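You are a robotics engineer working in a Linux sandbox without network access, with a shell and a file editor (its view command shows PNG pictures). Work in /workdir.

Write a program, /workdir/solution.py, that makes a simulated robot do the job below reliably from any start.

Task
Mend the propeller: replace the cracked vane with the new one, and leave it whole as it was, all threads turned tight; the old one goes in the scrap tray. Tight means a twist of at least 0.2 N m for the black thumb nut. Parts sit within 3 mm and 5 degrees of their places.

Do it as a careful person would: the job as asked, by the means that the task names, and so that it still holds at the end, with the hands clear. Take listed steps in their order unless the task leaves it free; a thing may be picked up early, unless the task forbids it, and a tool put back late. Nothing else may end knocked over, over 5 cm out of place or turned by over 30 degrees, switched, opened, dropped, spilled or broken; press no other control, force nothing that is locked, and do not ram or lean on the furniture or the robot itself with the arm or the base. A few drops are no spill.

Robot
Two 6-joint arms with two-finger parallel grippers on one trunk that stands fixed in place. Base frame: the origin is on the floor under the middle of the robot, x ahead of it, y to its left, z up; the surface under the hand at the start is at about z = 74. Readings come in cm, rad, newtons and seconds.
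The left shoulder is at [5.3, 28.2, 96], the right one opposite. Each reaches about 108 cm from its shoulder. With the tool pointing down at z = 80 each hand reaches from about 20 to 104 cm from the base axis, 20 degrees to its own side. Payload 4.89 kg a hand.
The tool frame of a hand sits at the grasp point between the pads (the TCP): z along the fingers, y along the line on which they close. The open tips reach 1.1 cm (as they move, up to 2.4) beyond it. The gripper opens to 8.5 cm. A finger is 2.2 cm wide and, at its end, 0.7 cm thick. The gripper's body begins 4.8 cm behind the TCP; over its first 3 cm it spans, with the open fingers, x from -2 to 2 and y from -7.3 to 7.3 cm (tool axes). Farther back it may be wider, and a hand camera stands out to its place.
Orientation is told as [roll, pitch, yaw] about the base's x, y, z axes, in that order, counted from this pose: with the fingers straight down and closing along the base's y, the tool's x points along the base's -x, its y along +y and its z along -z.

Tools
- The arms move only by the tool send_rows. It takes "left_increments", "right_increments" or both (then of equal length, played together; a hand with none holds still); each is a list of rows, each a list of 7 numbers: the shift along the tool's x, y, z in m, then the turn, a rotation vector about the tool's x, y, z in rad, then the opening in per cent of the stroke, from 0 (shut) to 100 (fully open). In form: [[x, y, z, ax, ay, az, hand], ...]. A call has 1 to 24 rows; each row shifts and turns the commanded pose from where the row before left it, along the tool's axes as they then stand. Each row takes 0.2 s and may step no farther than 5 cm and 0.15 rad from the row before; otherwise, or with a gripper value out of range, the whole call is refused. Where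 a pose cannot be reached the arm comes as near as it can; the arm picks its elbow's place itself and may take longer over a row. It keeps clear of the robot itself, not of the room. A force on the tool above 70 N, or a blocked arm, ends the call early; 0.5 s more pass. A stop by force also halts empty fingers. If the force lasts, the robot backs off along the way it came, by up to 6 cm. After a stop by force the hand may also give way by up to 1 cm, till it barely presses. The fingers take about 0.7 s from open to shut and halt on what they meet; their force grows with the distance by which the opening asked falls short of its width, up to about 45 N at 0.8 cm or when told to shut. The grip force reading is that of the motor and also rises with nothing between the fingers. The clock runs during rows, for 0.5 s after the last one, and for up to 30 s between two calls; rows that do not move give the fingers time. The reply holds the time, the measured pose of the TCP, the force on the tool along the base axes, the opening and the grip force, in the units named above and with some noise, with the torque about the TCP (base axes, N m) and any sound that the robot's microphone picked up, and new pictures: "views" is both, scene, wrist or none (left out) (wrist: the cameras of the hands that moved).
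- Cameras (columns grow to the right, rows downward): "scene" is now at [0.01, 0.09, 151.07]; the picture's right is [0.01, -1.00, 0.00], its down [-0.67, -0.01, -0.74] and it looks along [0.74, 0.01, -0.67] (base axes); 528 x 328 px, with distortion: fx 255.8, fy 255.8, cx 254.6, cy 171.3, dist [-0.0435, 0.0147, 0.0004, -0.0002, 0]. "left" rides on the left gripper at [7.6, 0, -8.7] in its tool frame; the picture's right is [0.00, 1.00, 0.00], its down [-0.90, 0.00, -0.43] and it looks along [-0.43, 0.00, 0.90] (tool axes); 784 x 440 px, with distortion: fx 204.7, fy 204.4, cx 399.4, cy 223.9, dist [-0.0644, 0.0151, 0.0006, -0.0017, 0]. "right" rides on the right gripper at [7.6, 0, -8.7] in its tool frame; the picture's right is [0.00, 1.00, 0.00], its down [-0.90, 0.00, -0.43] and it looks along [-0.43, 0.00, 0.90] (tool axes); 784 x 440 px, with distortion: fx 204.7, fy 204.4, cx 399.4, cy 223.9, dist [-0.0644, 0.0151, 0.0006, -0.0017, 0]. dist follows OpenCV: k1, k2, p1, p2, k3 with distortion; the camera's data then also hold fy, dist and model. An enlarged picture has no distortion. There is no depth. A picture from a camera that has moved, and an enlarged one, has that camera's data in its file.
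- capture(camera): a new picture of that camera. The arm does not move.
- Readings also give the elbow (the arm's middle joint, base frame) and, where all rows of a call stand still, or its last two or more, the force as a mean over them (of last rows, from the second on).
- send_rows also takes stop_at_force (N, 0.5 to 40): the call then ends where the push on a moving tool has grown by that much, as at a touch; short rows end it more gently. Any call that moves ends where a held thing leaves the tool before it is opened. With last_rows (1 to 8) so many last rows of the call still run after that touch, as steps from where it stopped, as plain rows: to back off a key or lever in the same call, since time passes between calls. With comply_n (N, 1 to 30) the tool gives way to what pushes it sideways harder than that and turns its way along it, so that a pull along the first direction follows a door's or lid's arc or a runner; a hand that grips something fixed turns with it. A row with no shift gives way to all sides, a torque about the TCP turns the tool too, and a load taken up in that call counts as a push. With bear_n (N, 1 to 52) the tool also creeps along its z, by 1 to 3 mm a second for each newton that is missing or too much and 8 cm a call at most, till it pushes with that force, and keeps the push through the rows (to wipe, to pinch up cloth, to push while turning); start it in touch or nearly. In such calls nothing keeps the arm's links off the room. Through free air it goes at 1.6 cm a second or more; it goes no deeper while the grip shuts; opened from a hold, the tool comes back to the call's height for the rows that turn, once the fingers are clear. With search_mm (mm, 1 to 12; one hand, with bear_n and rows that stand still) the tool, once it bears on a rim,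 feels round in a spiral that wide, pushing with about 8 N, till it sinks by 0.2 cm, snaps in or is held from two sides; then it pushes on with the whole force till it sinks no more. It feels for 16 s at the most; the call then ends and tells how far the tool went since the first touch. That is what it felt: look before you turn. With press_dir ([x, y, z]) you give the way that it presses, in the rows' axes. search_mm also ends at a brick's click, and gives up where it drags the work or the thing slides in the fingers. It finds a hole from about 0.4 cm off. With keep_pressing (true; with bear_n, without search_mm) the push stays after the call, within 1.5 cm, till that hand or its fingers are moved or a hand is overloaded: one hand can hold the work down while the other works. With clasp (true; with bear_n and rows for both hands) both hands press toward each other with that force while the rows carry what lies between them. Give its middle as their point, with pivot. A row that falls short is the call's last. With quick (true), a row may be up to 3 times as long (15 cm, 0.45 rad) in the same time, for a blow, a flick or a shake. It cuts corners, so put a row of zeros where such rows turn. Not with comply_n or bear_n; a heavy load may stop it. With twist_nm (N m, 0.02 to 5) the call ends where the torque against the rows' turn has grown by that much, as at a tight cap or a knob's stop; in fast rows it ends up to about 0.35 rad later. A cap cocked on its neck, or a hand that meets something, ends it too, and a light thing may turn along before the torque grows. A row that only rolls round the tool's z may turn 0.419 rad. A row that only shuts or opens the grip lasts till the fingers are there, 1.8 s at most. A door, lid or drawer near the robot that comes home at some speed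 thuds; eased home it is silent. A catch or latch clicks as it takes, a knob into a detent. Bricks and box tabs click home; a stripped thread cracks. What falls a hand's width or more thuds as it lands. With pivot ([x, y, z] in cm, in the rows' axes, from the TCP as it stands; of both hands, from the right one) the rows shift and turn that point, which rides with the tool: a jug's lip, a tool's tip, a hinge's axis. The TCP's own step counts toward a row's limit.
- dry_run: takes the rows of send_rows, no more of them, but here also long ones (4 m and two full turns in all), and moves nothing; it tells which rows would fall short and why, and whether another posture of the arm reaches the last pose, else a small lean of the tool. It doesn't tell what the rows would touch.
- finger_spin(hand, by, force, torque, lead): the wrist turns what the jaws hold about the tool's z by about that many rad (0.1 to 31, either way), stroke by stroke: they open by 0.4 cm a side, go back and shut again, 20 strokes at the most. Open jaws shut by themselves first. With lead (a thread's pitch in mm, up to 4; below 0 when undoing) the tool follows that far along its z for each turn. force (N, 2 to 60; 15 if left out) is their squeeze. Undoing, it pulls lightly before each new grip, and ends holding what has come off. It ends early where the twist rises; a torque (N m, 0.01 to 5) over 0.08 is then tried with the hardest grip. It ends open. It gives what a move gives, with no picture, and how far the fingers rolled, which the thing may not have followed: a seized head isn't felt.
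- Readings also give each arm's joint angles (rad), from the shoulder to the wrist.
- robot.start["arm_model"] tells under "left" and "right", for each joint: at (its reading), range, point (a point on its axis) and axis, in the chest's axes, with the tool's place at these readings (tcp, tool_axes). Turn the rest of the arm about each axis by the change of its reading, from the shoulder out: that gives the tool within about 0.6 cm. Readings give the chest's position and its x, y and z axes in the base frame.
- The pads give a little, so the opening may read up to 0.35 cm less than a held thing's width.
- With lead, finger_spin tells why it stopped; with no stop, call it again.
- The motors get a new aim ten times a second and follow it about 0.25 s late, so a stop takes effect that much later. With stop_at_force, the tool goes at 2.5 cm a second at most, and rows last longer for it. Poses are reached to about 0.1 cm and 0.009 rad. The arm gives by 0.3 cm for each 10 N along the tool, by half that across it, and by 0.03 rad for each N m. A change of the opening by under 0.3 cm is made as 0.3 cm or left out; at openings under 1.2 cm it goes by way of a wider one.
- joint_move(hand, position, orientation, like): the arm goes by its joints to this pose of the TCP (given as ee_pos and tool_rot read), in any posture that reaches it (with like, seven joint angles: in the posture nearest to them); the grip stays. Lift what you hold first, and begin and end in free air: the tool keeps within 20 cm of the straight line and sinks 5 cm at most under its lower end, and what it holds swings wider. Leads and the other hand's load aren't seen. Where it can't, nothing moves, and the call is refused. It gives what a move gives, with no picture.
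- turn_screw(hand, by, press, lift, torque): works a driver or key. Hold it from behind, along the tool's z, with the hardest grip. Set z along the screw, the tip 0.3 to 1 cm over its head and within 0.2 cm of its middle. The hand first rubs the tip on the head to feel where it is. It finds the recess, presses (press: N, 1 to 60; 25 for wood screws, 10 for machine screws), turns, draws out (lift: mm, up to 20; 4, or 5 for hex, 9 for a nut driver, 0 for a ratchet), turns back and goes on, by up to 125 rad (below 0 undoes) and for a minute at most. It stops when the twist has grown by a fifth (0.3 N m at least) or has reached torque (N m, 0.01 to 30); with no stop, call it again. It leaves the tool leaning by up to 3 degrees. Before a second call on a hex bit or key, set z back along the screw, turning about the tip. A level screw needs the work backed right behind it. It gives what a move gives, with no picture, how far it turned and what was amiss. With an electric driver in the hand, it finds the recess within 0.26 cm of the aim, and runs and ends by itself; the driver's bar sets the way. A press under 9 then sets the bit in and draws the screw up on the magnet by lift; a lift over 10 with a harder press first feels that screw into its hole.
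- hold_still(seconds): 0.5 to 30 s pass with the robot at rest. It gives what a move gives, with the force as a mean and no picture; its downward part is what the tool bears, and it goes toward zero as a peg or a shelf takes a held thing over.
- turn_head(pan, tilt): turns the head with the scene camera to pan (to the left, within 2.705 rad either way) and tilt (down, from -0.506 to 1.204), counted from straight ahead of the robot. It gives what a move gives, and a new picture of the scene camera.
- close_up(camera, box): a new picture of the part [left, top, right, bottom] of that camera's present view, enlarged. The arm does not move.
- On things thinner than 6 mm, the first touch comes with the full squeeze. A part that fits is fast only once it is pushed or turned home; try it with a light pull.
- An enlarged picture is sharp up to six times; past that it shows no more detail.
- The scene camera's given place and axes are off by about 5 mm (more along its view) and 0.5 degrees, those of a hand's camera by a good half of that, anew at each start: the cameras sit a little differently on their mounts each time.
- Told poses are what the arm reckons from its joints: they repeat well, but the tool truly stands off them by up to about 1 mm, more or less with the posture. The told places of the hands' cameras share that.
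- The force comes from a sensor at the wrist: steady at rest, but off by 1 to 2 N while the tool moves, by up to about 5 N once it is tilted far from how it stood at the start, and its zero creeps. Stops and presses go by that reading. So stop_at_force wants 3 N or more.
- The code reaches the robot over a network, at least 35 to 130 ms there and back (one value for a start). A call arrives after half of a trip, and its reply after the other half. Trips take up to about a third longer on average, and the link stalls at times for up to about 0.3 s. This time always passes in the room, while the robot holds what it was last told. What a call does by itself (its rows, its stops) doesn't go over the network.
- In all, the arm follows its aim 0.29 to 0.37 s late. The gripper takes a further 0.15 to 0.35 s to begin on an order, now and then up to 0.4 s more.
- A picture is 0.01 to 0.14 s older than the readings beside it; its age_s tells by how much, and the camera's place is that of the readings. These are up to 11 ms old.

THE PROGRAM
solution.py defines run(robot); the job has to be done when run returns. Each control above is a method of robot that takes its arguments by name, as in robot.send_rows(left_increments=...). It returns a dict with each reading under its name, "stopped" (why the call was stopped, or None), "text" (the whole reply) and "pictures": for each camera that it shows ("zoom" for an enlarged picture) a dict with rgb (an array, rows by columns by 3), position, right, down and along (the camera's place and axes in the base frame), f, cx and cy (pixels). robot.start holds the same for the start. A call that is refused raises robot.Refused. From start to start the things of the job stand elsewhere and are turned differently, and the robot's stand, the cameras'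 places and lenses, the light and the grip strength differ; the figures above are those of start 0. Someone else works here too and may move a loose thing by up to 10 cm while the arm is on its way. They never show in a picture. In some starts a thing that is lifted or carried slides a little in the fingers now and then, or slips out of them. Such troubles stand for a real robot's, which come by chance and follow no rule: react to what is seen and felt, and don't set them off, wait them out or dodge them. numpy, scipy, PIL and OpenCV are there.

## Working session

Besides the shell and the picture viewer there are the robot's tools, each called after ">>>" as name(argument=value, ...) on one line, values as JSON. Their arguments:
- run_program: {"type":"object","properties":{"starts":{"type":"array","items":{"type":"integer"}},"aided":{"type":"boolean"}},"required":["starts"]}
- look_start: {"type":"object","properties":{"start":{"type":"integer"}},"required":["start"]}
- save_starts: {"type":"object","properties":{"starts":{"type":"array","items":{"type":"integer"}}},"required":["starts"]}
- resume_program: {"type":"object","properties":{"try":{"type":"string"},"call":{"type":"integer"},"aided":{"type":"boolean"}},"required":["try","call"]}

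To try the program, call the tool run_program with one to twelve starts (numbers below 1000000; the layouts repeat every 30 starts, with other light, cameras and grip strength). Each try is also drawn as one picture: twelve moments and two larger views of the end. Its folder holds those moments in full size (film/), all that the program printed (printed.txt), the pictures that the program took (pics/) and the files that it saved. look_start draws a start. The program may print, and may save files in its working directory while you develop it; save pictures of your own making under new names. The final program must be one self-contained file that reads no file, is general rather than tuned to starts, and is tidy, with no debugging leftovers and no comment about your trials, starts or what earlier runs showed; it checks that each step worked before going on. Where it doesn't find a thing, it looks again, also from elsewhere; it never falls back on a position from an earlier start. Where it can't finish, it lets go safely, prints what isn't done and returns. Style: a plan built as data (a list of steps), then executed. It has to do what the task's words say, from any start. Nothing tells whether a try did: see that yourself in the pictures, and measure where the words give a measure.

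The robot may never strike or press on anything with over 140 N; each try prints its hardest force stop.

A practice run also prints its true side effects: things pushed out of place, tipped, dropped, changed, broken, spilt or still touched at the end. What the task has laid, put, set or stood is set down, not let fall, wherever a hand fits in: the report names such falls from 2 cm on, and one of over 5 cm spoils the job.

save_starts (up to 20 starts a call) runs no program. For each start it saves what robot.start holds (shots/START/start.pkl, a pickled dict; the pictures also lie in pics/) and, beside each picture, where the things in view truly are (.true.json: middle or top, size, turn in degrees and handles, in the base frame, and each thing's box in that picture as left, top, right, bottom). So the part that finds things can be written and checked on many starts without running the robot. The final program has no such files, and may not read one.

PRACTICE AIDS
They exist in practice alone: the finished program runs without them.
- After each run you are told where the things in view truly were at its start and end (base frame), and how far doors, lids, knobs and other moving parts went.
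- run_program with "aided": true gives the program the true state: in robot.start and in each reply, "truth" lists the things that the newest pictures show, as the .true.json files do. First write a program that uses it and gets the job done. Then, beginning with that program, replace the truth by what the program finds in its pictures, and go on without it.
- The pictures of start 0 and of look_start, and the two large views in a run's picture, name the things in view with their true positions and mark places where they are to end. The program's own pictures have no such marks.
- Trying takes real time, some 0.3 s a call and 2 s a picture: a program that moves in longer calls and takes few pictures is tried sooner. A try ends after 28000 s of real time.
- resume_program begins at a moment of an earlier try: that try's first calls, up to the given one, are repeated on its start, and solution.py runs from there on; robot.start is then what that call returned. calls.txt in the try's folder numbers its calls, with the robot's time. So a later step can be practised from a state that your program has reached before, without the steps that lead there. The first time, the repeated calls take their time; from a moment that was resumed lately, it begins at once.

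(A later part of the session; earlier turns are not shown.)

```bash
            self.slide_hub(propeller.pose @ pose(yaw=back))
        arm.open(BOSS_GAP)
        arm.lift(HOVER)

    # .................................................................... vanes

    def pick_vane(self, arm, vane):
        """Pinch the vane's neck and draw it up; gives its pose in the tool frame."""
        self.approach(arm, vane, lambda: raised(pinch(vane.pose), 3.5), NECK_GAP)
        hold = pinch(vane.pose)
        arm.move(raised(hold, 1.1), step=1.5)
        arm.settle(raised(hold, 1.1), 0.06)
        if arm.feel(hold, force=3.0, step=0.08):
            if arm.pose[2, 3] > hold[2, 3] + 0.3:
                raise Trouble("a finger came down on the vane")
            arm.send([np.r_[arm.pose[:3, :3].T @ (0.06 * UP), 0, 0, 0]])
        arm.grip(NECK_WIDTH)
        held = inverse(arm.pose) @ vane.pose
        arm.move(raised(arm.pose, 2.2), step=0.3)
        return self.held_vane(arm, held)

    def held_vane(self, arm, held):
        """The held vane's pose in the tool frame, as its root shows it."""
        neck = pose(x=3.1, z=1.35)
        expected = inverse(arm.pose) @ pose(*place(arm.pose), arm.yaw)
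        grip = held @ neck
        pitch = math.atan2(-(inverse(expected) @ grip)[2, 0], (inverse(expected) @ grip)[0, 0])
        grip[:3, :3], grip[1, 3] = (expected @ pose(pitch=pitch))[:3, :3], 0.0
        view = arm.look(apply(arm.pose @ grip, [-2.0, 0, 0]), 2.5)
        result = fit([view], moved(vane_parts()[:2], inverse(neck)), arm.pose @ grip,
                     (0.3, 0.05, 0.02, 0.003, 0.04, 0.02), (0.6, 0.3, 0.12, 0.06))
        if result.share < 0.55:
            raise Trouble("the vane does not sit in the fingers as it should")
        return inverse(arm.pose) @ result.pose @ inverse(neck)

    def tray_rests(self):
        """Poses in which a vane lies on the tray's floor, the middle ones first."""
        shifts = [(0, 0), (1.5, 0), (-1.5, 0), (0, 1.5), (0, -1.5), (1.5, 1.5), (1.5, -1.5), (-1.5, 1.5), (-1.5, -1.5)]
        return [self.tray.pose @ pose(x, y, TRAY_FLOOR + 0.3, yaw) @ pose(x=-6.2)
                for x, y in shifts for yaw in (0, math.pi)]

    def rest_in_tray(self, arm):
        rests = [rest for rest in self.tray_rests() if arm.reaches(pinch(rest), raised(pinch(rest), 4.5), spare=0.15)]
        return min(rests[:2], key=lambda rest: apart(arm.shoulder, apply(rest, [12, 0, 0])), default=None)

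    def scrap_old_vane(self):
        propeller, vane = self.propeller, self.old_vane
        for _ in range(2):
            if 0 in propeller.vanes:
                vane.pose = propeller.pose @ slot_pose(0, DROOP)
            hold = pinch(vane.pose)
            able = [arm for arm in self.arms[::-1] if arm.reaches(hold, raised(hold, 4.5), spare=0.09)]
            if not able:
                raise Trouble("no hand reaches the cracked vane")
            arm = max(able, key=lambda candidate: self.rest_in_tray(candidate) is not None)
            self.retire(self.body.other(arm))
            if 0 in propeller.vanes:
                self.approach(arm, propeller, lambda: raised(pinch(propeller.pose @ slot_pose(0)), 4.5), NECK_GAP)
                vane.pose = propeller.pose @ slot_pose(0, DROOP)
            held = self.pick_vane(arm, vane)
            propeller.vanes.discard(0)
            vane.sunk = 0.0
            arm.lift(arm.pose[2, 3] + OVER_STUDS + 0.5 - (arm.pose @ held)[2, 3])
            if self.rest_in_tray(arm) is not None:
                return self.lay_in_tray(arm, held)
            spot = self.free_spot(7.5, (80, 0), self.arms, reach=86)
            vane.pose = pose(*spot, math.pi) @ pose(x=-6.2, z=0.3)
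            arm.move(at_height(vane.pose @ inverse(held), arm.pose[2, 3]), step=2.0)
            self.set_down(arm, vane.pose @ inverse(held), NECK_GAP)
        raise Trouble("the cracked vane could not be brought to the tray")

    def lay_in_tray(self, arm, held):
        vane = self.old_vane

        def rest():
            frame = self.rest_in_tray(arm)
            if frame is None:
                raise Trouble("the tray is out of reach")
            return frame

        arm.move(at_height(rest(), OVER_STUDS + 0.5) @ inverse(held), step=2.0)
        self.approach(arm, self.tray, lambda: at_height(rest(), OVER_STUDS + 0.5) @ inverse(held))
        vane.pose = rest()
        self.set_down(arm, vane.pose @ inverse(held), NECK_GAP + 0.6)
        arm.move(self.overview(arm, self.tray.centre))
        vane.ground = "red"
        if not self.spot(vane, [arm.view()], self.tray.centre, 10):
            raise Trouble("the cracked vane is not seen in the tray")

    def fit_new_vane(self):
        arm, propeller, vane = self.body.right, self.propeller, self.new_vane
        if 0 in propeller.vanes:
            return
        self.retire(self.body.left)
        arm.lift(HOVER + 2)
        arm.move(raised(pinch(vane.pose), 8))
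        held = self.pick_vane(arm, vane)
        vane.sunk = 0.0

        def over(z):
            return at_height(propeller.pose @ pose(x=0.06) @ slot_pose(0, 0.02), z) @ inverse(held)

        def screens():
            return [apply(arm.pose @ held, part.points) for part in vane_parts()]

        arm.lift(arm.pose[2, 3] + OVER_STUDS + 0.5 - (arm.pose @ held)[2, 3])
        arm.move(over(OVER_STUDS + 0.5), step=2.0)
        self.approach(arm, propeller, lambda: over(OVER_STUDS + 0.5), screens=screens)
        held = self.held_vane(arm, held)
        self.approach(arm, propeller, lambda: over(BENCH + HUB_TOP + 0.7), screens=screens)
        held = self.held_vane(arm, held)
        arm.settle(over(BENCH + HUB_TOP + 0.3), 0.04, tries=8)
        arm.feel(over(BENCH + ROOT_FLOOR - 0.05), force=3.0, step=0.08)
        if (arm.pose @ held)[2, 3] > BENCH + ROOT_FLOOR + 0.5:
            raise Trouble("the root did not go into its slot")
        arm.open(NECK_GAP)
        arm.move(raised(arm.pose, 3.5), step=1.0)
        propeller.vanes.add(0)
        vane.pose, vane.sunk = propeller.pose @ slot_pose(0, DROOP), 1.5
        seated = vane.pose
        if not self.sight(arm, vane) or np.linalg.norm(apply(vane.pose, [1, 0, 1.6]) - apply(seated, [1, 0, 1.6])) > 0.35:
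            raise Trouble("the new vane does not sit in its slot")
        arm.lift(HOVER + 2)

    # ................................................................... ending

    def inspect(self):
        arm, propeller = self.worker, self.propeller
        self.approach(arm, propeller, lambda: arm.upright(propeller.centre, HOVER), FULL_GAP)
        if self.crack_shares(arm).max() > 0.004:
            raise Trouble("a blade still shows a crack")

    def clear_hands(self):
        self.steadied = None
        for arm in self.arms:
            arm.lift(HOVER + 3, step=1.0)
        for arm in self.arms:
            self.retire(arm)

    def let_go(self):
        """Lower whatever is held until it rests, then open the hands and raise them."""
        for arm in self.arms:
            if arm is self.helper and self.steadied is not None:
                continue
            if arm.held_width:
                arm.feel(at_height(arm.pose, BENCH + 2.5), step=0.25)
            if arm.asked_gap == 0:
                arm.open(arm.gap + 1.0)
            arm.lift(HOVER, step=1.0)


# ------------------------------------------------------------------------ plan

Step = namedtuple("Step", "title action arguments", defaults=[()])
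NUTS = range(3)
PLAN = [
    Step("find the propeller, the new vane and the tray", Job.survey),
    Step("find the cracked vane", Job.study_propeller),
    Step("check the left camera", Job.calibrate, ("left",)),
    Step("check the right camera", Job.calibrate, ("right",)),
    Step("bring the nuts within reach", Job.draw_nearer),
    *[Step(f"take off nut {k + 1}", Job.take_off_nut, (k,)) for k in NUTS],
    Step("release the propeller", Job.unsteady),
    Step("take off the clamp plate", Job.take_off_plate),
    Step("put the cracked vane in the scrap tray", Job.scrap_old_vane),
    Step("fit the new vane", Job.fit_new_vane),
    Step("put the clamp plate back", Job.put_on_plate),
    *[step for k in NUTS for step in (Step(f"put nut {k + 1} on its stud", Job.put_on_nut, (k,)),
                                      Step(f"run nut {k + 1} down", Job.run_down_nut, (k,)))],
    *[Step(f"tighten nut {k + 1}", Job.tighten_nut, (k,)) for k in NUTS],
    *[Step(f"check that nut {k + 1} is still tight", Job.tighten_nut, (k,)) for k in NUTS],
    Step("release the propeller", Job.unsteady),
    Step("look the propeller over", Job.inspect),
    Step("take the hands clear", Job.clear_hands),
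]
ATTEMPTS = 3


def carry_out(job, step):
    for _ in range(ATTEMPTS):
        try:
            step.action(job, *step.arguments)
            return True
        except Trouble as trouble:
            print(f"{step.title}: {trouble}")
            job.let_go()
    return False


def run(robot):
    job = Job(robot)
    for index, step in enumerate(PLAN):
        if not carry_out(job, step):
            print("Not done: " + "; ".join(left.title for left in PLAN[index:]))
            return
        print(f"done: {step.title}")
EOF
cat > dev/debug.py <<'EOF'


# ===== development wrapper =====
import pickle as _pk, sys as _sys, time as _time
_T0=_time.process_time()
def _show(T): return np.r_[T[:3,3].round(2),np.degrees(Rotation.from_matrix(T[:3,:3]).as_euler('xyz'))[::-1].round(1)].tolist()
_S={'n':0,'body':None,'truth':{}}
_call=Body.call
def _dcall(self,control,**kw):
    _S['n']+=1; _S['body']=self
    r=_call(self,control,**kw)
    if r.get('stopped'):
        side='left' if 'left_increments' in kw else 'right'
        print('      #%d t%.0f STOP %s %s F%s'%(_S['n'],self.readings['clock'],r['stopped'][:100].split(';')[0],r.get(side+'_ee_pos'),r.get(side+'_ft_force')))
    for k,v in r.items():
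        if ('sound' in k or 'heard' in k or 'out of reach' in k or 'short' in k): print('      #%d %s: %s'%(_S['n'],k,v))
    for l in r.get('text','').split('\n'):
        if any(w in l for w in ('thud','crack','click','microphone')) and 'cracked vane' not in l: print('      #%d TEXT %s'%(_S['n'],l[:200]))
    if r.get('truth'): _S['truth']=[t for t in r['truth'] if 'centre' in t]
    return r
Body.call=_dcall
_fit=fit
def _near(p):
    if not _S['truth']: return ''
    t=min(_S['truth'],key=lambda t:np.linalg.norm(np.array(t['centre'])-p)); return ' | %s %s %s t%s'%(t['name'][-9:],t['centre'],t['yaw'],t['tilt'])
def fit(views,parts,start,spread,*a,**k):
    r=_fit(views,parts,start,spread,*a,**k)
    who=_sys._getframe(1); name=who.f_code.co_name+':'+getattr(who.f_locals.get('self'),'name','')
    pts=np.concatenate([p.points for p in parts]); mid=apply(r.pose,(pts.max(0)+pts.min(0))/2)
    print('    #%d t%.0f fit %s %s sh %.2f n %d'%(_S['n'],_S['body'].readings['clock'],name,_show(r.pose),r.share,r.count)+_near(mid)+(' corr %s'%untwist(r.correction).round(4).tolist() if k.get('calibrate') else ''))
    return r
_match=Plan.match
def _dmatch(self,patches,yaws,allowed,ground='green'):
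    r=_match(self,patches,yaws,allowed,ground); print('    #%d match %s %.2f %s'%(_S['n'],_sys._getframe(1).f_locals.get('thing',Thing).name,r[0],None if r[1] is None else _show(r[1])[:4])); return r
Plan.match=_dmatch
_cs=Job.crack_shares
def _dcs(self,arm):
    r=_cs(self,arm); print('    cracks',r.round(4).tolist()); return r
Job.crack_shares=_dcs
_settle=Arm.settle
def _dsettle(self,target,within,tries=5):
    n=_S['n']; _settle(self,target,within,tries); print('      #%d settle %d calls, off %s'%(_S['n'],_S['n']-n,(place(self.pose)-place(target)).round(2).tolist()))
Arm.settle=_dsettle
_roll=Arm.roll
def _droll(self,angle,gap,*a,**k):
    r=_roll(self,angle,gap,*a,**k)
    if gap==0: print('      #%d roll %.2f p %s F %s Tz %s gap %.2f'%(_S['n'],angle,self.reading('ee_pos').tolist(),self.reading('ft_force').tolist(),self.reading('ft_torque')[2],self.gap))
    return r
Arm.roll=_droll
_load=Arm.load
def _dload(self):
    r=_load(self); print('      load %.2f'%r); return r
Arm.load=_dload
_carry=carry_out
def _state(job):
    import copy
    d={k:v for k,v in job.__dict__.items() if k not in ('body','arms','worker','helper')}
    def plain(v):
        if isinstance(v,(Thing,Plan)): return ('obj',type(v).__name__,{a:b for a,b in v.__dict__.items()})
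        if isinstance(v,list): return [plain(x) for x in v]
        return v
    d={k:plain(v) for k,v in d.items()}
    return dict(job=d,worker=job.worker and job.worker.side,arms={a.side:dict(correction=a.correction,asked_gap=a.asked_gap,held_width=a.held_width) for a in job.arms},n=_S['n'],start=job.body.robot.start)
def carry_out(job,step):
    i=[k for k,s in enumerate(PLAN) if s is step][0]
    print('== step %d %s  (call %d, t %.0f, cpu %.0f)'%(i,step.title,_S['n'],job.body.readings['clock'],_time.process_time()-_T0))
    st=_state(job)
    if i>0: st['start']=None
    if i>1: st['job']['bench']=None
    _pk.dump(st,open('state%02d.pkl'%i,'wb'))
    return _carry(job,step)
EOF
cat > mk.sh <<'EOF'
#!/bin/bash
cd /workdir; cat src/a_base.py src/b_vision.py src/c_arm.py src/d_job.py > main.py
if [ "$1" = final ]; then cp main.py solution.py; else cat main.py dev/debug.py "$@" > solution.py; fi
python -c "import ast;ast.parse(open('solution.py').read())"; python -m pyflakes main.py 2>/dev/null
EOF
chmod +x mk.sh; ./mk.sh; cat > dev/t3.py <<'EOF'
exec(open('main.py').read())
import pickle,sys,time; sys.path.insert(0,'dev'); from reach import lay
class Rb: pass
for s in range(0,30,3):
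    r=Rb(); r.start=pickle.load(open(f'shots/{s}/start.pkl','rb')); J=Job(r); T=lay(s)
    views=[View(r.start['pictures'][a.side],screens=J.body.screens()) for a in J.arms]
    t=time.time(); out=[]
    for th in (J.propeller,J.tray,J.new_vane):
        ok=J.spot(th,views,(85,0),65); out.append((ok,ok and np.r_[th.centre[:2].round(1),round(math.degrees(heading(th.pose)))].tolist()))
    print(s,out,round(time.time()-t,1),[(t['centre'][:2],t['yaw']) for t in T if t['name'] in('propeller hub','scrap tray')])
EOF
python dev/t3.py
```

```text
0 [(True, [85.7, -6.0, 0.0]), (True, [89.5, 40.0, 66.0]), (True, [88.1, -35.2, -168.0])] 9.8 [([85.8, -5.6], -124.0), ([84.4, 40.5], -113.0)]
3 [(True, [81.3, -2.7, 24.0]), (True, [90.0, 29.5, 60.0]), (True, [88.4, -29.8, -168.0])] 9.3 [([81.6, -2.0], -96.0), ([85.0, 32.5], -119.0)]
6 [(True, [78.0, -15.0, 52.0]), (True, [95.0, 27.0, 102.0]), (True, [73.4, -1.3, -80.0])] 9.1 [([78.0, -14.6], -68.0), ([88.2, 24.1], -81.0)]
9 [(True, [77.3, 0.0, 36.0]), (True, [76.5, 33.5, 72.0]), (True, [87.7, -34.8, -168.0])] 9.0 [([77.3, 0.0], -84.0), ([80.3, 31.4], -101.0)]
12 [(True, [84.3, 5.0, 4.0]), (True, [79.0, 41.0, 90.0]), (True, [88.0, -7.4, 24.0])] 9.2 [([84.2, 5.2], -59.0), ([83.2, 38.7], -90.0)]
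15 [(True, [77.3, -6.7, 8.0]), (True, [83.5, 26.5, 90.0]), (True, [88.4, -29.8, -168.0])] 9.3 [([78.1, -5.7], -108.0), ([77.9, 28.4], -89.0)]
18 [(True, [80.7, 0.7, 56.0]), (True, [86.5, 34.5, 126.0]), (True, [72.4, -11.1, 40.0])] 5.6 [([81.1, 0.9], -63.0), ([82.0, 30.6], -55.0)]
21 [(True, [90.3, -19.3, 20.0]), (True, [93.5, 9.5, 168.0]), (True, [93.1, -39.5, -168.0])] 5.6 [([90.5, -19.1], -104.0), ([92.7, 14.0], 169.0)]
24 [(True, [80.3, -14.3, 44.0]), (True, [72.5, 19.5, 60.0]), (True, [69.8, -23.9, 32.0])] 5.5 [([80.9, -13.7], -135.0), ([75.6, 16.0], 61.0)]
27 [(True, [85.0, 4.7, 56.0]), (True, [73.0, 32.5, 120.0]), (True, [70.5, 6.2, -16.0])] 5.3 [([85.5, 5.0], -60.0), ([75.5, 35.9], -60.0)]
```

```bash
cd /workdir; ls; wc -l src/*.py dev/*.py; cat mk.sh; cat src/a_base.py
```

```text
dev
main.py
mk.sh
pics
runs
shots
solution.py
src
start0
   193 src/a_base.py
   244 src/b_vision.py
   243 src/c_arm.py
   883 src/d_job.py
    31 dev/ba.py
    22 dev/col.py
    71 dev/debug.py
    31 dev/e1.py
    28 dev/e10.py
    16 dev/e11.py
    30 dev/e12.py
    18 dev/e2.py
    23 dev/e3.py
    32 dev/e4.py
    30 dev/e5.py
    29 dev/e6.py
    18 dev/e7.py
    24 dev/e8.py
    24 dev/e9.py
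    65 dev/geo.py
   115 dev/lib0.py
     7 dev/mont.py
    18 dev/reach.py
    16 dev/t1.py
     9 dev/t2.py
    10 dev/t3.py
    24 dev/vis.py
  2254 total
#!/bin/bash
cd /workdir; cat src/a_base.py src/b_vision.py src/c_arm.py src/d_job.py > main.py
if [ "$1" = final ]; then cp main.py solution.py; else cat main.py dev/debug.py "$@" > solution.py; fi
python -c "import ast;ast.parse(open('solution.py').read())"; python -m pyflakes main.py 2>/dev/null
"""Mend the propeller: swap its cracked vane for the new one and screw it together again.

Lengths are in cm and angles in rad.  A pose is a 4 x 4 matrix in the base frame.
"""
import math
from collections import namedtuple

import cv2
import numpy as np
from scipy.ndimage import gaussian_filter1d
from scipy.optimize import least_squares
from scipy.spatial.transform import Rotation

# ------------------------------------------------------------------ dimensions

BENCH = 74.0
HUB_RADIUS, HUB_TOP = 5.18, 2.2
STUD_CIRCLE, STUD_TOP = 3.8, 4.6
ROOT_CIRCLE, ROOT_FLOOR, ROOT_HEIGHT, NECK_WIDTH = 2.6, 0.7, 1.6, 1.0
PROPELLER_RADIUS = 15.2
PLATE_SEAT, PLATE_THICK, BOSS_TOP, BOSS_WIDTH = 2.3, 0.55, 1.86, 2.98
NUT_SEAT, NUT_HEIGHT, NUT_WIDTH = 2.89, 2.24, 2.44
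THREAD_PITCH, THREAD_LENGTH = 0.1, 0.63
TRAY_LENGTH, TRAY_WIDTH, TRAY_RIM, TRAY_FLOOR = 19.0, 13.0, 3.5, 0.4
FULL_GAP = 8.53
SIXTH = math.pi / 3
UP = np.array([0.0, 0.0, 1.0])


class Trouble(Exception):
    """A step could not be done."""


class Lost(Trouble):
    """The held thing has left the fingers, or was never caught."""


# -------------------------------------------------------------------- geometry

def turned(vector):
    return Rotation.from_rotvec(vector).as_matrix()


def pose(x=0.0, y=0.0, z=0.0, yaw=0.0, pitch=0.0, roll=0.0):
    result = np.eye(4)
    result[:3, :3] = Rotation.from_euler("xyz", [roll, pitch, yaw]).as_matrix()
    result[:3, 3] = x, y, z
    return result


def twist(six):
    """The pose made of a shift and a rotation vector."""
    result = np.eye(4)
    result[:3, :3] = turned(six[3:])
    result[:3, 3] = six[:3]
    return result


def untwist(frame):
    return np.r_[frame[:3, 3], Rotation.from_matrix(frame[:3, :3]).as_rotvec()]


def inverse(frame):
    return np.linalg.inv(frame)


def apply(frame, points):
    return np.asarray(points, float) @ frame[:3, :3].T + frame[:3, 3]


def place(frame):
    return frame[:3, 3].copy()


def heading(frame):
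    return math.atan2(frame[1, 0], frame[0, 0])


def tilt(frame):
    return math.acos(np.clip(frame[2, 2], -1, 1))


def raised(frame, height):
    return pose(z=height) @ frame


def at_height(frame, z):
    return raised(frame, z - frame[2, 3])


def wrap(angle):
    return (angle + math.pi) % (2 * math.pi) - math.pi


def bearing(start, end):
    return math.atan2(end[1] - start[1], end[0] - start[0])


def apart(a, b):
    """Distance in the plan view."""
    return math.hypot(a[0] - b[0], a[1] - b[1])


FINGERS_DOWN = np.diag([-1.0, 1.0, -1.0, 1.0])


def tool(point, yaw, lean=0.0):
    """A tool pose.  The camera lies behind the fingers as seen along yaw; lean tips the wrist forward."""
    return pose(*point, yaw=yaw, pitch=lean) @ FINGERS_DOWN


def finger_length(gap):
    return float(np.interp(gap, [0, 1.2, 2.4, 4, 7, FULL_GAP], [2.44, 2.48, 2.44, 2.28, 1.63, 1.16]))


# ---------------------------------------------------------------------- shapes

# A part is a convex body.  Its ink names the picture channel in which its outline shows;
# it is hidden by the parts of its own layer and above.
Part = namedtuple("Part", "points ink layer")


def ring(radius, z, count=40):
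    angles = np.linspace(0, 2 * math.pi, count, endpoint=False)
    return np.c_[radius * np.cos(angles), radius * np.sin(angles), np.full(count, z)]


def box(xs, ys, zs):
    return np.array([[x, y, z] for x in xs for y in ys for z in zs], float)


def moved(parts, frame):
    return [part._replace(points=apply(frame, part.points)) for part in parts]


def blade_point(along, across):
    """A point of the blade's upper face; along runs from 0 to 1 and across from -1 to 1."""
    u = 3.82 + along * (8.0 + 0.65 * (1 - across ** 2))
    return [u, across * (1.8 + 1.09 * along), 0.9 + 0.05 * along + 1.07 * across]


def vane_parts(sunk=0.0):
    """The origin is under the back of the root and x runs to the tip; sunk is the root's hidden depth."""
    top, half = ROOT_HEIGHT, NECK_WIDTH / 2
    root = [[u, side * width, z] for u, width in ((0, 1.0), (2.0, half)) for side in (-1, 1) for z in (sunk, top)]
    face = np.array([blade_point(a, b) for a in (0, 1) for b in np.linspace(-1, 1, 7)])
    return [Part(np.array(root), "yellow", 2),
            Part(box((1.8, 2.9), (-half, half), (sunk, top)), "yellow", 2),
            Part(box((2.8, 4.14), (-half, half), (0, top)), "yellow", 2),
            Part(np.r_[face, face - 0.18 * UP], "blade", 1)]


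def plate_parts(holes):
    """The origin is under the middle and x runs to the first hole."""
    parts = [Part(ring(HUB_RADIUS, PLATE_THICK - 0.1), "grey", 3),
             Part(np.r_[ring(1.5, PLATE_THICK), ring(1.5, BOSS_TOP)], None, 4),
             Part(ring(0.695, BOSS_TOP), "black", 5)]
    if holes:
        parts += [Part(apply(stud_pose(k), ring(0.345, PLATE_THICK, 16)), "hole", 4) for k in range(3)]
    return parts


def nut_parts():
    head = np.r_[ring(1.23, 1.33), ring(1.23, NUT_HEIGHT - 0.07), ring(1.16, NUT_HEIGHT)]
    return [Part(head, "black", 6), Part(np.r_[ring(0.81, 0), ring(0.81, 1.4)], "black", 6),
            Part(ring(0.33, NUT_HEIGHT, 16), "bore", 7)]


def tray_parts():
    return [Part(box((-0.5, 0.5), (-0.5, 0.5), (0, 1)) * [TRAY_LENGTH, TRAY_WIDTH, TRAY_RIM], "red", 0)]


def slot_pose(k, droop=0.0):
    """Where vane k sits in the hub, whose x runs along the vane that is to be changed."""
    sag = pose(x=2.4) @ pose(pitch=droop) @ pose(x=-2.4)
    return pose(yaw=k * SIXTH) @ pose(x=ROOT_CIRCLE, z=ROOT_FLOOR) @ sag


def stud_pose(k, z=0.0):
    return pose(yaw=2 * k * SIXTH) @ pose(x=STUD_CIRCLE, z=z)


def hand_bodies(gap):
    """Convex bodies that cover a gripper, in its tool frame."""
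    tip, half = finger_length(gap), gap / 2
    bodies = [box((-2.3, 2.3), (-4.2, 4.2), (-7.5, -4.9))]
    for side in (-1, 1):
        inner = side * (half - 0.04)
        bodies += [box((-1.14, 1.14), (inner, side * (half + 0.8)), (tip + 0.04, tip - 4)),
                   box((-0.9, 0.9), (inner, side * (half + 1.4)), (tip - 0.6, tip - 5)),
                   np.r_[box((-2, 2), (inner, side * (half + 3.0)), (tip - 3.9,)),
                         box((-2, 2), (side * 0.5, side * 7.6), (-6.5,))]]
    return bodies
```

```bash
cd /workdir; cat src/b_vision.py
```

```text
# ---------------------------------------------------------------------- vision

class View:
    """A picture, its camera, and the bodies that stand in its way."""

    def __init__(self, picture, correction=np.eye(4), screens=()):
        self.rgb = picture["rgb"].astype(np.float32)
        self.told = np.eye(4)
        self.told[:3] = np.column_stack([picture[key] for key in ("right", "down", "along", "position")])
        self.camera = self.told @ correction
        self.focal = np.array([picture["f"], picture.get("fy", picture["f"])])
        self.centre = np.array([picture["cx"], picture["cy"]])
        self.distortion = picture.get("dist")
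        self.clear = np.ones(self.rgb.shape[:2], np.uint8)
        for body in screens:
            if apply(inverse(self.camera), body)[:, 2].min() > 1:
                fill(self.clear, self.project(body), 0)
        self.inks = {}

    def project(self, points, camera=None):
        local = apply(inverse(self.camera if camera is None else camera), points)
        flat = local[..., :2] / np.maximum(local[..., 2:], 0.3)
        if self.distortion is not None:
            k1, k2, p1, p2, k3 = self.distortion
            x, y = np.clip(flat[..., 0], -4, 4), np.clip(flat[..., 1], -4, 4)
            r2 = x * x + y * y
            gain = 1 + r2 * (k1 + r2 * (k2 + r2 * k3))
            flat = np.stack([x * gain + 2 * p1 * x * y + p2 * (r2 + 2 * x * x),
                             y * gain + 2 * p2 * x * y + p1 * (r2 + 2 * y * y)], -1)
        return self.centre + self.focal * flat

    def scale(self, points):
        """Pixels per cm at these points."""
        return self.focal[0] / np.maximum(apply(inverse(self.camera), points)[..., 2], 0.3)

    def ink(self, name):
        """A channel that is about 1 higher inside a part of that ink than outside it."""
        if name not in self.inks:
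            red, green, blue = cv2.split(self.rgb)
            if name in ("yellow", "blade"):
                channel = (red - blue) / 130
            elif name == "grey":
                channel = np.log(red + 25) * 1.3
            elif name == "bore":
                channel = -np.log(red + green + blue + 25) * 1.5
            elif name == "red":
                channel = np.log((red + 10) / (green + 10)) * 0.6
            else:
                channel = -np.log(red + green + blue + 45)
            self.inks[name] = channel
        return self.inks[name]

    def sample(self, image, pixels):
        pixels = np.clip(pixels, -1e4, 1e4).astype(np.float32)
        return cv2.remap(image, pixels[..., 0], pixels[..., 1], cv2.INTER_LINEAR)


def fill(image, pixels, value):
    hull = cv2.convexHull(np.round(np.clip(pixels, -8000, 8000) * 8).astype(np.int32))
    cv2.fillConvexPoly(image, hull, value, shift=3)


def colours(rgb):
    red, green, blue = np.moveaxis(rgb + 8.0, -1, 0)
    warm, cool = np.log(red / green), np.log(blue / green)
    glare = (green > 215) & (warm > 0) & (cool < -0.12)
    return {"green": (warm < -0.2) & (cool < -0.04),
            "yellow": (warm > -0.05) & (warm < 0.6) & (cool < -0.5) & (red > 60) | glare,
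            "red": (warm > 0.7) & (red > 45),
            "grey": (abs(warm) < 0.2) & (abs(cool) < 0.35) & (green > 55),
            "black": (warm > -0.2) & (np.maximum(red, np.maximum(green, blue)) < 72)}


class Plan:
    """Pictures laid onto a level plane: a map of colours, with rows along x and columns along y."""

    def __init__(self, views, centre, half, z, scale):
        self.scale, self.z = scale, z
        half = np.broadcast_to(half, 2)
        self.corner = np.array(centre[:2]) - half
        rows, columns = np.indices((2 * half * scale).astype(int) + 1)
        self.points = np.dstack([self.corner[0] + rows / scale, self.corner[1] + columns / scale,
                                 np.full(rows.shape, z)])
        self.seen = np.zeros(rows.shape, bool)
        rgb = np.zeros(rows.shape + (3,), np.float32)
        sharpest = np.zeros(rows.shape)
        for view in views:
            pixels = view.project(self.points)
            sharpness = view.scale(self.points) / (1 + np.sum(((pixels - view.centre) / view.focal) ** 2, -1))
            better = (view.sample(view.clear.astype(np.float32), pixels) > 0.99) & (sharpness > sharpest)
            blur = max(0.5, 0.4 * float(view.scale([*centre[:2], z])) / scale)
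            rgb[better] = view.sample(cv2.GaussianBlur(view.rgb, (0, 0), min(blur, 6)), pixels)[better]
            sharpest[better] = sharpness[better]
            self.seen |= better
        self.rgb = rgb
        self.colour = {name: mask & self.seen for name, mask in colours(rgb).items()}

    def match(self, patches, yaws, allowed, ground="green"):
        """The best (score, pose) for patches [(points, colour)] that lie on a ground of one colour."""
        size = int((max(np.hypot(*points[:, :2].T).max() for points, _ in patches) + 2) * self.scale)
        rim = cv2.getStructuringElement(cv2.MORPH_ELLIPSE, (2 * int(1.4 * self.scale) + 1,) * 2)
        best = (-1.0, None)

        def count(mask, canvas):
            return cv2.filter2D(mask.astype(np.float32), -1, canvas.astype(np.float32),
                                borderType=cv2.BORDER_CONSTANT)

        for yaw in yaws:
            stencil = {}
            for points, colour in patches:
                canvas = stencil.setdefault(colour, np.zeros((2 * size + 1,) * 2, np.uint8))
                fill(canvas, size + apply(pose(yaw=yaw), points)[:, 1::-1] * self.scale, 1)
            body = np.max(list(stencil.values()), 0)
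            border = cv2.dilate(body, rim) - body
            inside = sum(count(self.colour[name], canvas) for name, canvas in stencil.items())
            inside /= count(self.seen, body) + 0.2 * body.sum()
            around = count(self.colour[ground], border) / (count(self.seen, border) + 0.2 * border.sum())
            score = np.where(allowed, 1.44 * inside * around, -1)
            cell = np.unravel_index(score.argmax(), score.shape)
            if score[cell] > best[0]:
                best = (float(score[cell]), pose(*self.points[cell][:2], BENCH, yaw))
        return best

    def within(self, point, distance):
        return np.hypot(self.points[..., 0] - point[0], self.points[..., 1] - point[1]) <= distance


def outline(view, parts, frame, screens):
    """Visible outline points of the parts: (ink, points in the parts' frame, outward normals in the picture)."""
    shapes = [view.project(apply(frame, part.points)) for part in parts]
    free = view.clear.copy()
    for body in screens:
        fill(free, view.project(body), 0)
    height, width = free.shape
    polygons = [cv2.convexHull(shape.astype(np.float32), returnPoints=False)[:, 0] for shape in shapes]
    for index, part in enumerate(parts):
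        if part.ink is None:
            continue
        first, second = polygons[index], np.roll(polygons[index], -1)
        sides = shapes[index][second] - shapes[index][first]
        lengths = np.linalg.norm(sides, axis=1) + 1e-9
        run = np.r_[0, np.cumsum(lengths)]
        scale = float(view.scale(apply(frame, part.points.mean(0))))
        stations = np.linspace(0, run[-1], int(np.clip(run[-1] / max(3, 0.15 * scale), 12, 70)), endpoint=False)
        stations += 0.5 * stations[1]
        side = np.searchsorted(run, stations) - 1
        share = ((stations - run[side]) / lengths[side])[:, None]
        points = part.points[first[side]] * (1 - share) + part.points[second[side]] * share
        pixels = view.project(apply(frame, points))
        normals = (sides / lengths[:, None])[side] @ [[0, -1], [1, 0]]
        normals *= np.sign(np.sum(normals * (pixels - shapes[index].mean(0)), 1))[:, None]
        mask = free.copy()
        for other, shape in zip(parts, shapes):
            if other is not part and (other.layer >= part.layer or {other.ink, part.ink} == {"yellow", "blade"}):
                fill(mask, shape, 0)
        keep = np.all((pixels > 4) & (pixels < [width - 5, height - 5]), 1)
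        for step in (1.5, 1.5 + 0.12 * scale):
            keep &= view.sample(mask, (pixels + step * normals)[None])[0] > 0
        if keep.any():
            yield part.ink, points[keep], normals[keep]


def find_edges(view, ink, pixels, normals, reach):
    """How far along its normal each outline point's edge lies, in pixels; NaN where none shows."""
    steps = np.linspace(-1, 1, 41)
    reach = np.maximum(reach, 3.0)
    line = pixels[:, None] + (reach[:, None] * steps * 1.25)[..., None] * normals[:, None]
    across = (normals @ [[0, 1], [-1, 0]])[:, None]
    profile = np.mean([view.sample(view.ink(ink), line + k * across) for k in (-1.5, 0, 1.5)], 0)
    spacing = float(np.median(reach)) * 1.25 / 20
    width = max(1.0, 1.1 / spacing)
    drop = -gaussian_filter1d(profile, width, axis=1, order=1, mode="nearest") * width * 2.5
    peak = np.clip((drop * (1 - 0.6 * steps ** 2)).argmax(1), 1, 39)
    rows = np.arange(len(peak))
    before, here, after = drop[rows, peak - 1], drop[rows, peak], drop[rows, peak + 1]
    fraction = np.clip(0.5 * (after - before) / np.maximum(2 * here - before - after, 1e-6), -1, 1)
    offsets = (peak + fraction - 20) / 20 * reach * 1.25
    return np.where((here > 0.12) & (abs(offsets) < 1.1 * reach), offsets, np.nan)


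Fit = namedtuple("Fit", "pose share count correction")
WEIGHTS = {"blade": 0.25, "black": 1.5, "hole": 1.5, "bore": 1.5}
CAMERA_SPREAD = np.array([0.3, 0.3, 0.4, 0.006, 0.006, 0.006])


def fit(views, parts, start, spread, reaches=(0.5, 0.25, 0.12), screens=(), calibrate=False):
    """Lay the parts' outline on the edges in the views.

    spread says how far each of the six freedoms may be off start, in the parts' frame (0 holds it).
    share tells how much of the visible outline was found.  calibrate also solves for the camera's mount.
    """
    spread = np.r_[spread, CAMERA_SPREAD if calibrate else np.zeros(6)]
    loose = spread > 0
    values = np.zeros(12)
    mount = inverse(views[0].told) @ views[0].camera

    def misses(free, marks):
        trial = np.zeros(12)
        trial[loose] = free
        frame, correction = start @ twist(trial[:6]), mount @ twist(trial[6:])
        return np.concatenate([np.sum((view.project(apply(frame, points), view.told @ correction) - targets)
                                      * normals, 1) / scale for view, points, normals, targets, scale in marks])

    share = count = 0
    for reach in reaches:
        frame, marks, weights, count = start @ twist(values[:6]), [], [], 0
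        for view in views:
            view.camera = view.told @ mount @ twist(values[6:])
            for ink, points, normals in outline(view, parts, frame, screens):
                pixels, scale = view.project(apply(frame, points)), view.scale(apply(frame, points))
                slack = 0.3 if ink == "blade" else 0
                offsets = find_edges(view, ink, pixels, normals, max(reach, slack) * scale)
                found = ~np.isnan(offsets)
                count += len(found)
                marks.append((view, points[found], normals[found],
                              (pixels + offsets[:, None] * normals)[found], scale[found]))
                weights.append(np.full(found.sum(), WEIGHTS.get(ink, 1.0)))
        if sum(map(len, weights)) < 8:
            return Fit(frame, 0.0, count, mount)
        weights = np.concatenate(weights)
        noise = 0.3 * reach

        def cost(free):
            errors = misses(free, marks) * weights / noise
            softened = np.sign(errors) * np.sqrt(np.log1p(errors ** 2))
            return np.r_[softened, free / spread[loose]]

        values[loose] = least_squares(cost, values[loose], x_scale=spread[loose], max_nfev=20).x
        share = float(np.sum(abs(misses(values[loose], marks)) * np.minimum(weights, 1) < 0.6 * reach)) / count
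    return Fit(start @ twist(values[:6]), share, count, mount @ twist(values[6:]))


def crack_share(view, vane):
    """How much of the blade is covered by dark lines; None if too little of it is in sight."""
    face = np.array([[blade_point(a, b) for b in np.linspace(-0.8, 0.8, 5)] for a in np.linspace(0.1, 0.92, 5)])
    pixels = view.project(apply(vane, cv2.resize(face, (90, 150))))
    seen = view.sample(view.clear, pixels) > 0
    if seen.mean() < 0.6:
        return None
    red = cv2.GaussianBlur(view.sample(view.rgb[..., 0], pixels), (0, 0), 0.7)
    around = cv2.morphologyEx(red, cv2.MORPH_CLOSE, np.ones((9, 9), np.uint8))
    return float(np.mean(((red < 0.68 * around) & (around > 60))[seen]))
```

```bash
cd /workdir; cat src/c_arm.py
```

```text
# ------------------------------------------------------------------------ arms

ROW_TURN, ROW_ROLL, CALL_ROWS = 0.145, 0.415, 24
JOINTS = [0, 1, 3, 4, 5, 6]
ELBOW_BEND = 0.28


class Body:
    """The robot, its newest readings and its two arms."""

    def __init__(self, robot):
        self.robot = robot
        self.readings = dict(robot.start)
        self.left, self.right = Arm(self, "left"), Arm(self, "right")

    def call(self, control, **arguments):
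        try:
            reply = getattr(self.robot, control)(**arguments)
        except self.robot.Refused as refusal:
            raise Trouble(f"{control} was refused: {refusal}") from refusal
        self.readings.update(reply)
        return reply

    def screens(self):
        return [apply(arm.pose, body) for arm in (self.left, self.right) for body in hand_bodies(arm.gap)]

    def other(self, arm):
        return self.left if arm is self.right else self.right


class Arm:
    def __init__(self, body, side):
        self.body, self.side = body, side
        start = body.robot.start
        model = start["arm_model"][side]
        chest = np.eye(4)
        chest[:3] = np.column_stack([*start["chest axes"], start["chest position"]])
        self.rest_angles = np.array(model["at"])[JOINTS]
        self.limits = np.array(model["range"])[JOINTS]
        self.axes = np.array(model["axis"])[JOINTS] @ chest[:3, :3].T
        self.pivots = apply(chest, np.array(model["point"])[JOINTS])
        self.shoulder = self.pivots[0]
        self.rest = self.pose
        self.lens = View(start["pictures"][side])
        self.mount = inverse(self.rest) @ self.lens.told
        self.correction, self.calibrated = np.eye(4), False
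        self.asked_gap, self.held_width = FULL_GAP, None

    def reading(self, name):
        return np.array(self.body.readings[f"{self.side}_{name}"], float)

    @property
    def pose(self):
        return pose(*self.reading("ee_pos"), *self.reading("tool_rot")[::-1]) @ FINGERS_DOWN

    @property
    def gap(self):
        return float(self.reading("finger_gap"))

    @property
    def yaw(self):
        return tool_yaw(self.pose)

    def azimuth(self, point):
        """The tool's yaw over this point with the last joint in the middle of its range."""
        sideways = (self.pivots[-1] - self.shoulder) @ self.axes[1]
        return bearing(self.shoulder, point) - math.asin(sideways / max(apart(self.shoulder, point), 20.0))

    def upright(self, point, z, turn=0.0):
        """The fingers-down pose over the point, turned from the middle of the last joint's range."""
        return tool([point[0], point[1], z], self.azimuth(point) + turn)

    # .................................................................... reach

    def forward(self, angles):
        chain, columns = np.eye(4), []
        for axis, pivot, change in zip(self.axes, self.pivots, angles - self.rest_angles):
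            columns.append((chain[:3, :3] @ axis, apply(chain, pivot)))
            joint = np.eye(4)
            joint[:3, :3] = cv2.Rodrigues(axis * change)[0]
            joint[:3, 3] = pivot - joint[:3, :3] @ pivot
            chain = chain @ joint
        tip = chain @ self.rest
        axes, pivots = map(np.array, zip(*columns))
        return tip, np.c_[np.cross(axes, tip[:3, 3] - pivots) / 30, axes].T

    def solve(self, target):
        """Joint angles for the pose in the arm's usual posture, and what is left of the way there."""
        angles = self.rest_angles.copy()
        swing = self.azimuth(place(target)) - self.azimuth(place(self.rest))
        angles[0] += swing * self.axes[0][2]
        angles[5] += wrap(tool_yaw(target) - tool_yaw(self.rest) - swing) * self.axes[5][2]
        for _ in range(40):
            tip, jacobian = self.forward(angles)
            miss = np.r_[(target[:3, 3] - tip[:3, 3]) / 30, cv2.Rodrigues(target[:3, :3] @ tip[:3, :3].T)[0][:, 0]]
            if np.linalg.norm(miss) < 1e-3:
                break
            step = np.linalg.solve(jacobian.T @ jacobian + 1e-3 * np.eye(6), jacobian.T @ miss)
            angles += step * min(1.0, 0.4 / abs(step).max())
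            angles[2] = max(angles[2], 0.1)
        angles[5] = wrap(angles[5])
        return angles, float(np.linalg.norm(miss))

    def reaches(self, *targets, spare=0.05):
        for target in targets:
            if apart(self.shoulder, place(target) - 24 * target[:3, 2]) > 96:
                return False
            angles, miss = self.solve(target)
            if miss > 2e-3 or angles[2] < ELBOW_BEND:
                return False
            if np.any(angles < self.limits[:, 0] + spare) or np.any(angles > self.limits[:, 1] - spare):
                return False
        return True

    # ................................................................... moving

    def send(self, rows, **options):
        """Play rows of [shift in cm, turn] at the opening last asked; tell why they stopped, if they did."""
        opening = 100 * min(self.asked_gap, FULL_GAP) / FULL_GAP
        rows = [[*map(float, np.array(row[:3]) / 100), *map(float, row[3:]), opening] for row in rows]
        stopped = None
        for first in range(0, len(rows), CALL_ROWS):
            reply = self.body.call("send_rows", **{f"{self.side}_increments": rows[first:first + CALL_ROWS]},
                                   **options)
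            stopped = reply["stopped"]
            if stopped:
                break
        if self.held_width:
            if stopped and "left the tool" in stopped:
                self.body.call("hold_still", seconds=1.0)
            if self.gap < 0.6 * self.held_width:
                self.held_width = None
                raise Lost("it slipped out of the fingers")
        return stopped

    def rows_between(self, start, end, step, wrist):
        """Rows along a straight line, turning the way that the last joint allows."""
        first, last = tool_yaw(start), tool_yaw(end)
        turn = wrap(last - first)
        angles = self.solve(end)[0]
        joint_turn = (angles[0] - wrist[0]) * self.axes[0][2] + (angles[5] - wrist[1]) * self.axes[5][2]
        turn += 2 * math.pi * round((joint_turn - turn) / (2 * math.pi))
        lean = turned(-first * UP) @ start[:3, :3]
        change = Rotation.from_matrix(lean.T @ turned(-last * UP) @ end[:3, :3]).as_rotvec()
        shift = place(end) - place(start)
        count = max(1, math.ceil(max(np.linalg.norm(shift) / step, (abs(turn) + np.linalg.norm(change)) / ROW_TURN)))
        rows, before = [], start
        for share in np.arange(1, count + 1) / count:
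            after = np.eye(4)
            after[:3, :3] = turned((first + share * turn) * UP) @ lean @ turned(share * change)
            after[:3, 3] = place(start) + share * shift
            rows.append(untwist(inverse(before) @ after))
            before = after
        return rows, angles[[0, 5]]

    def rows_through(self, targets, step):
        rows, start, wrist = [], self.pose, self.reading("joint angles")[[0, 6]]
        for target in targets:
            leg, wrist = self.rows_between(start, target, step, wrist)
            rows, start = rows + leg, target
        return rows

    def miss(self, target):
        return float(np.linalg.norm(place(target) - place(self.pose)))

    def move(self, *targets, step=4.0, gap=None):
        """Go through free air."""
        if gap is not None:
            self.asked_gap, self.held_width = gap, None
        stopped = self.send(self.rows_through(targets, step) + [np.zeros(6)])
        if stopped and "left the tool" not in stopped:
            raise Trouble(f"the {self.side} arm was {stopped}")
        if self.miss(targets[-1]) > 0.4:
            self.send(self.rows_through(targets[-1:], step) + [np.zeros(6)])
        if self.miss(targets[-1]) > 1.0:
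            raise Trouble(f"the {self.side} arm does not reach {np.round(place(targets[-1]))}")

    def settle(self, target, within, tries=5):
        """Close in on the pose, as far as the plan view goes."""
        for _ in range(tries):
            if apart(place(target), place(self.pose)) < within and self.miss(target) < within + 0.12:
                return
            self.send(self.rows_through([target], 1.0) + [np.zeros(6)])

    def feel(self, target, force=4.0, step=0.1):
        """Go slowly until something is touched; tell whether it was."""
        return bool(self.send(self.rows_through([target], step), stop_at_force=force))

    def lift(self, z, step=1.5):
        if self.pose[2, 3] < z:
            self.move(at_height(self.pose, z), step=step)

    def roll(self, angle, gap, rise=0.0, pace=ROW_ROLL, **options):
        """Set the fingers, then turn the upright tool about itself; positive is clockwise from above."""
        wait = [] if gap == self.asked_gap else [np.zeros(6)]
        self.asked_gap, self.held_width = gap, None
        count = max(1, math.ceil(abs(angle) / pace))
        return self.send(wait + [[0, 0, -rise / count, 0, 0, angle / count]] * count, **options)

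    def room_to_roll(self, direction):
        """How far the last joint can still go, clockwise (1) or the other way (-1)."""
        return self.limits[5, 1] - 0.1 + direction * self.axes[5][2] * self.reading("joint angles")[6]

    def open(self, gap):
        self.asked_gap, self.held_width = gap, None
        self.send([np.zeros(6)] * 2)

    def grip(self, width, slack=0.25):
        self.asked_gap = 0.0
        self.send([np.zeros(6)] * 2)
        if self.reading("finger_force") < 15 or self.gap > width + slack:
            self.body.call("hold_still", seconds=0.7)
        if abs(self.gap - width) > slack:
            raise Lost(f"the fingers shut to {self.gap:.1f} cm instead of {width:.1f}")
        self.held_width = width

    def load(self):
        """The downward pull on the tool at rest, N."""
        self.body.call("hold_still", seconds=0.6)
        return -float(self.reading("mean force")[2])

    # .................................................................. looking

    def view(self):
        picture = self.body.call("capture", camera=self.side)["pictures"][self.side]
        return View(picture, self.correction, self.body.screens())

    def look(self, point, radius):
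        """An enlarged picture of what lies within radius of the point."""
        camera = self.pose @ self.mount
        height, width = self.lens.clear.shape
        depth = max(apply(inverse(camera), point)[2], 1.0)
        half = np.clip(self.lens.focal[0] * radius / depth, height / 12, height / 2) * np.array([width / height, 1])
        middle = np.clip(self.lens.project(point, camera), half, [width, height] - half)
        corners = [int(round(value)) for value in (*(middle - half), *(middle + half))]
        picture = self.body.call("close_up", camera=self.side, box=corners)["pictures"]["zoom"]
        return View(picture, self.correction, self.body.screens())


def tool_yaw(frame):
    return math.atan2(-frame[0, 1], frame[1, 1])
```

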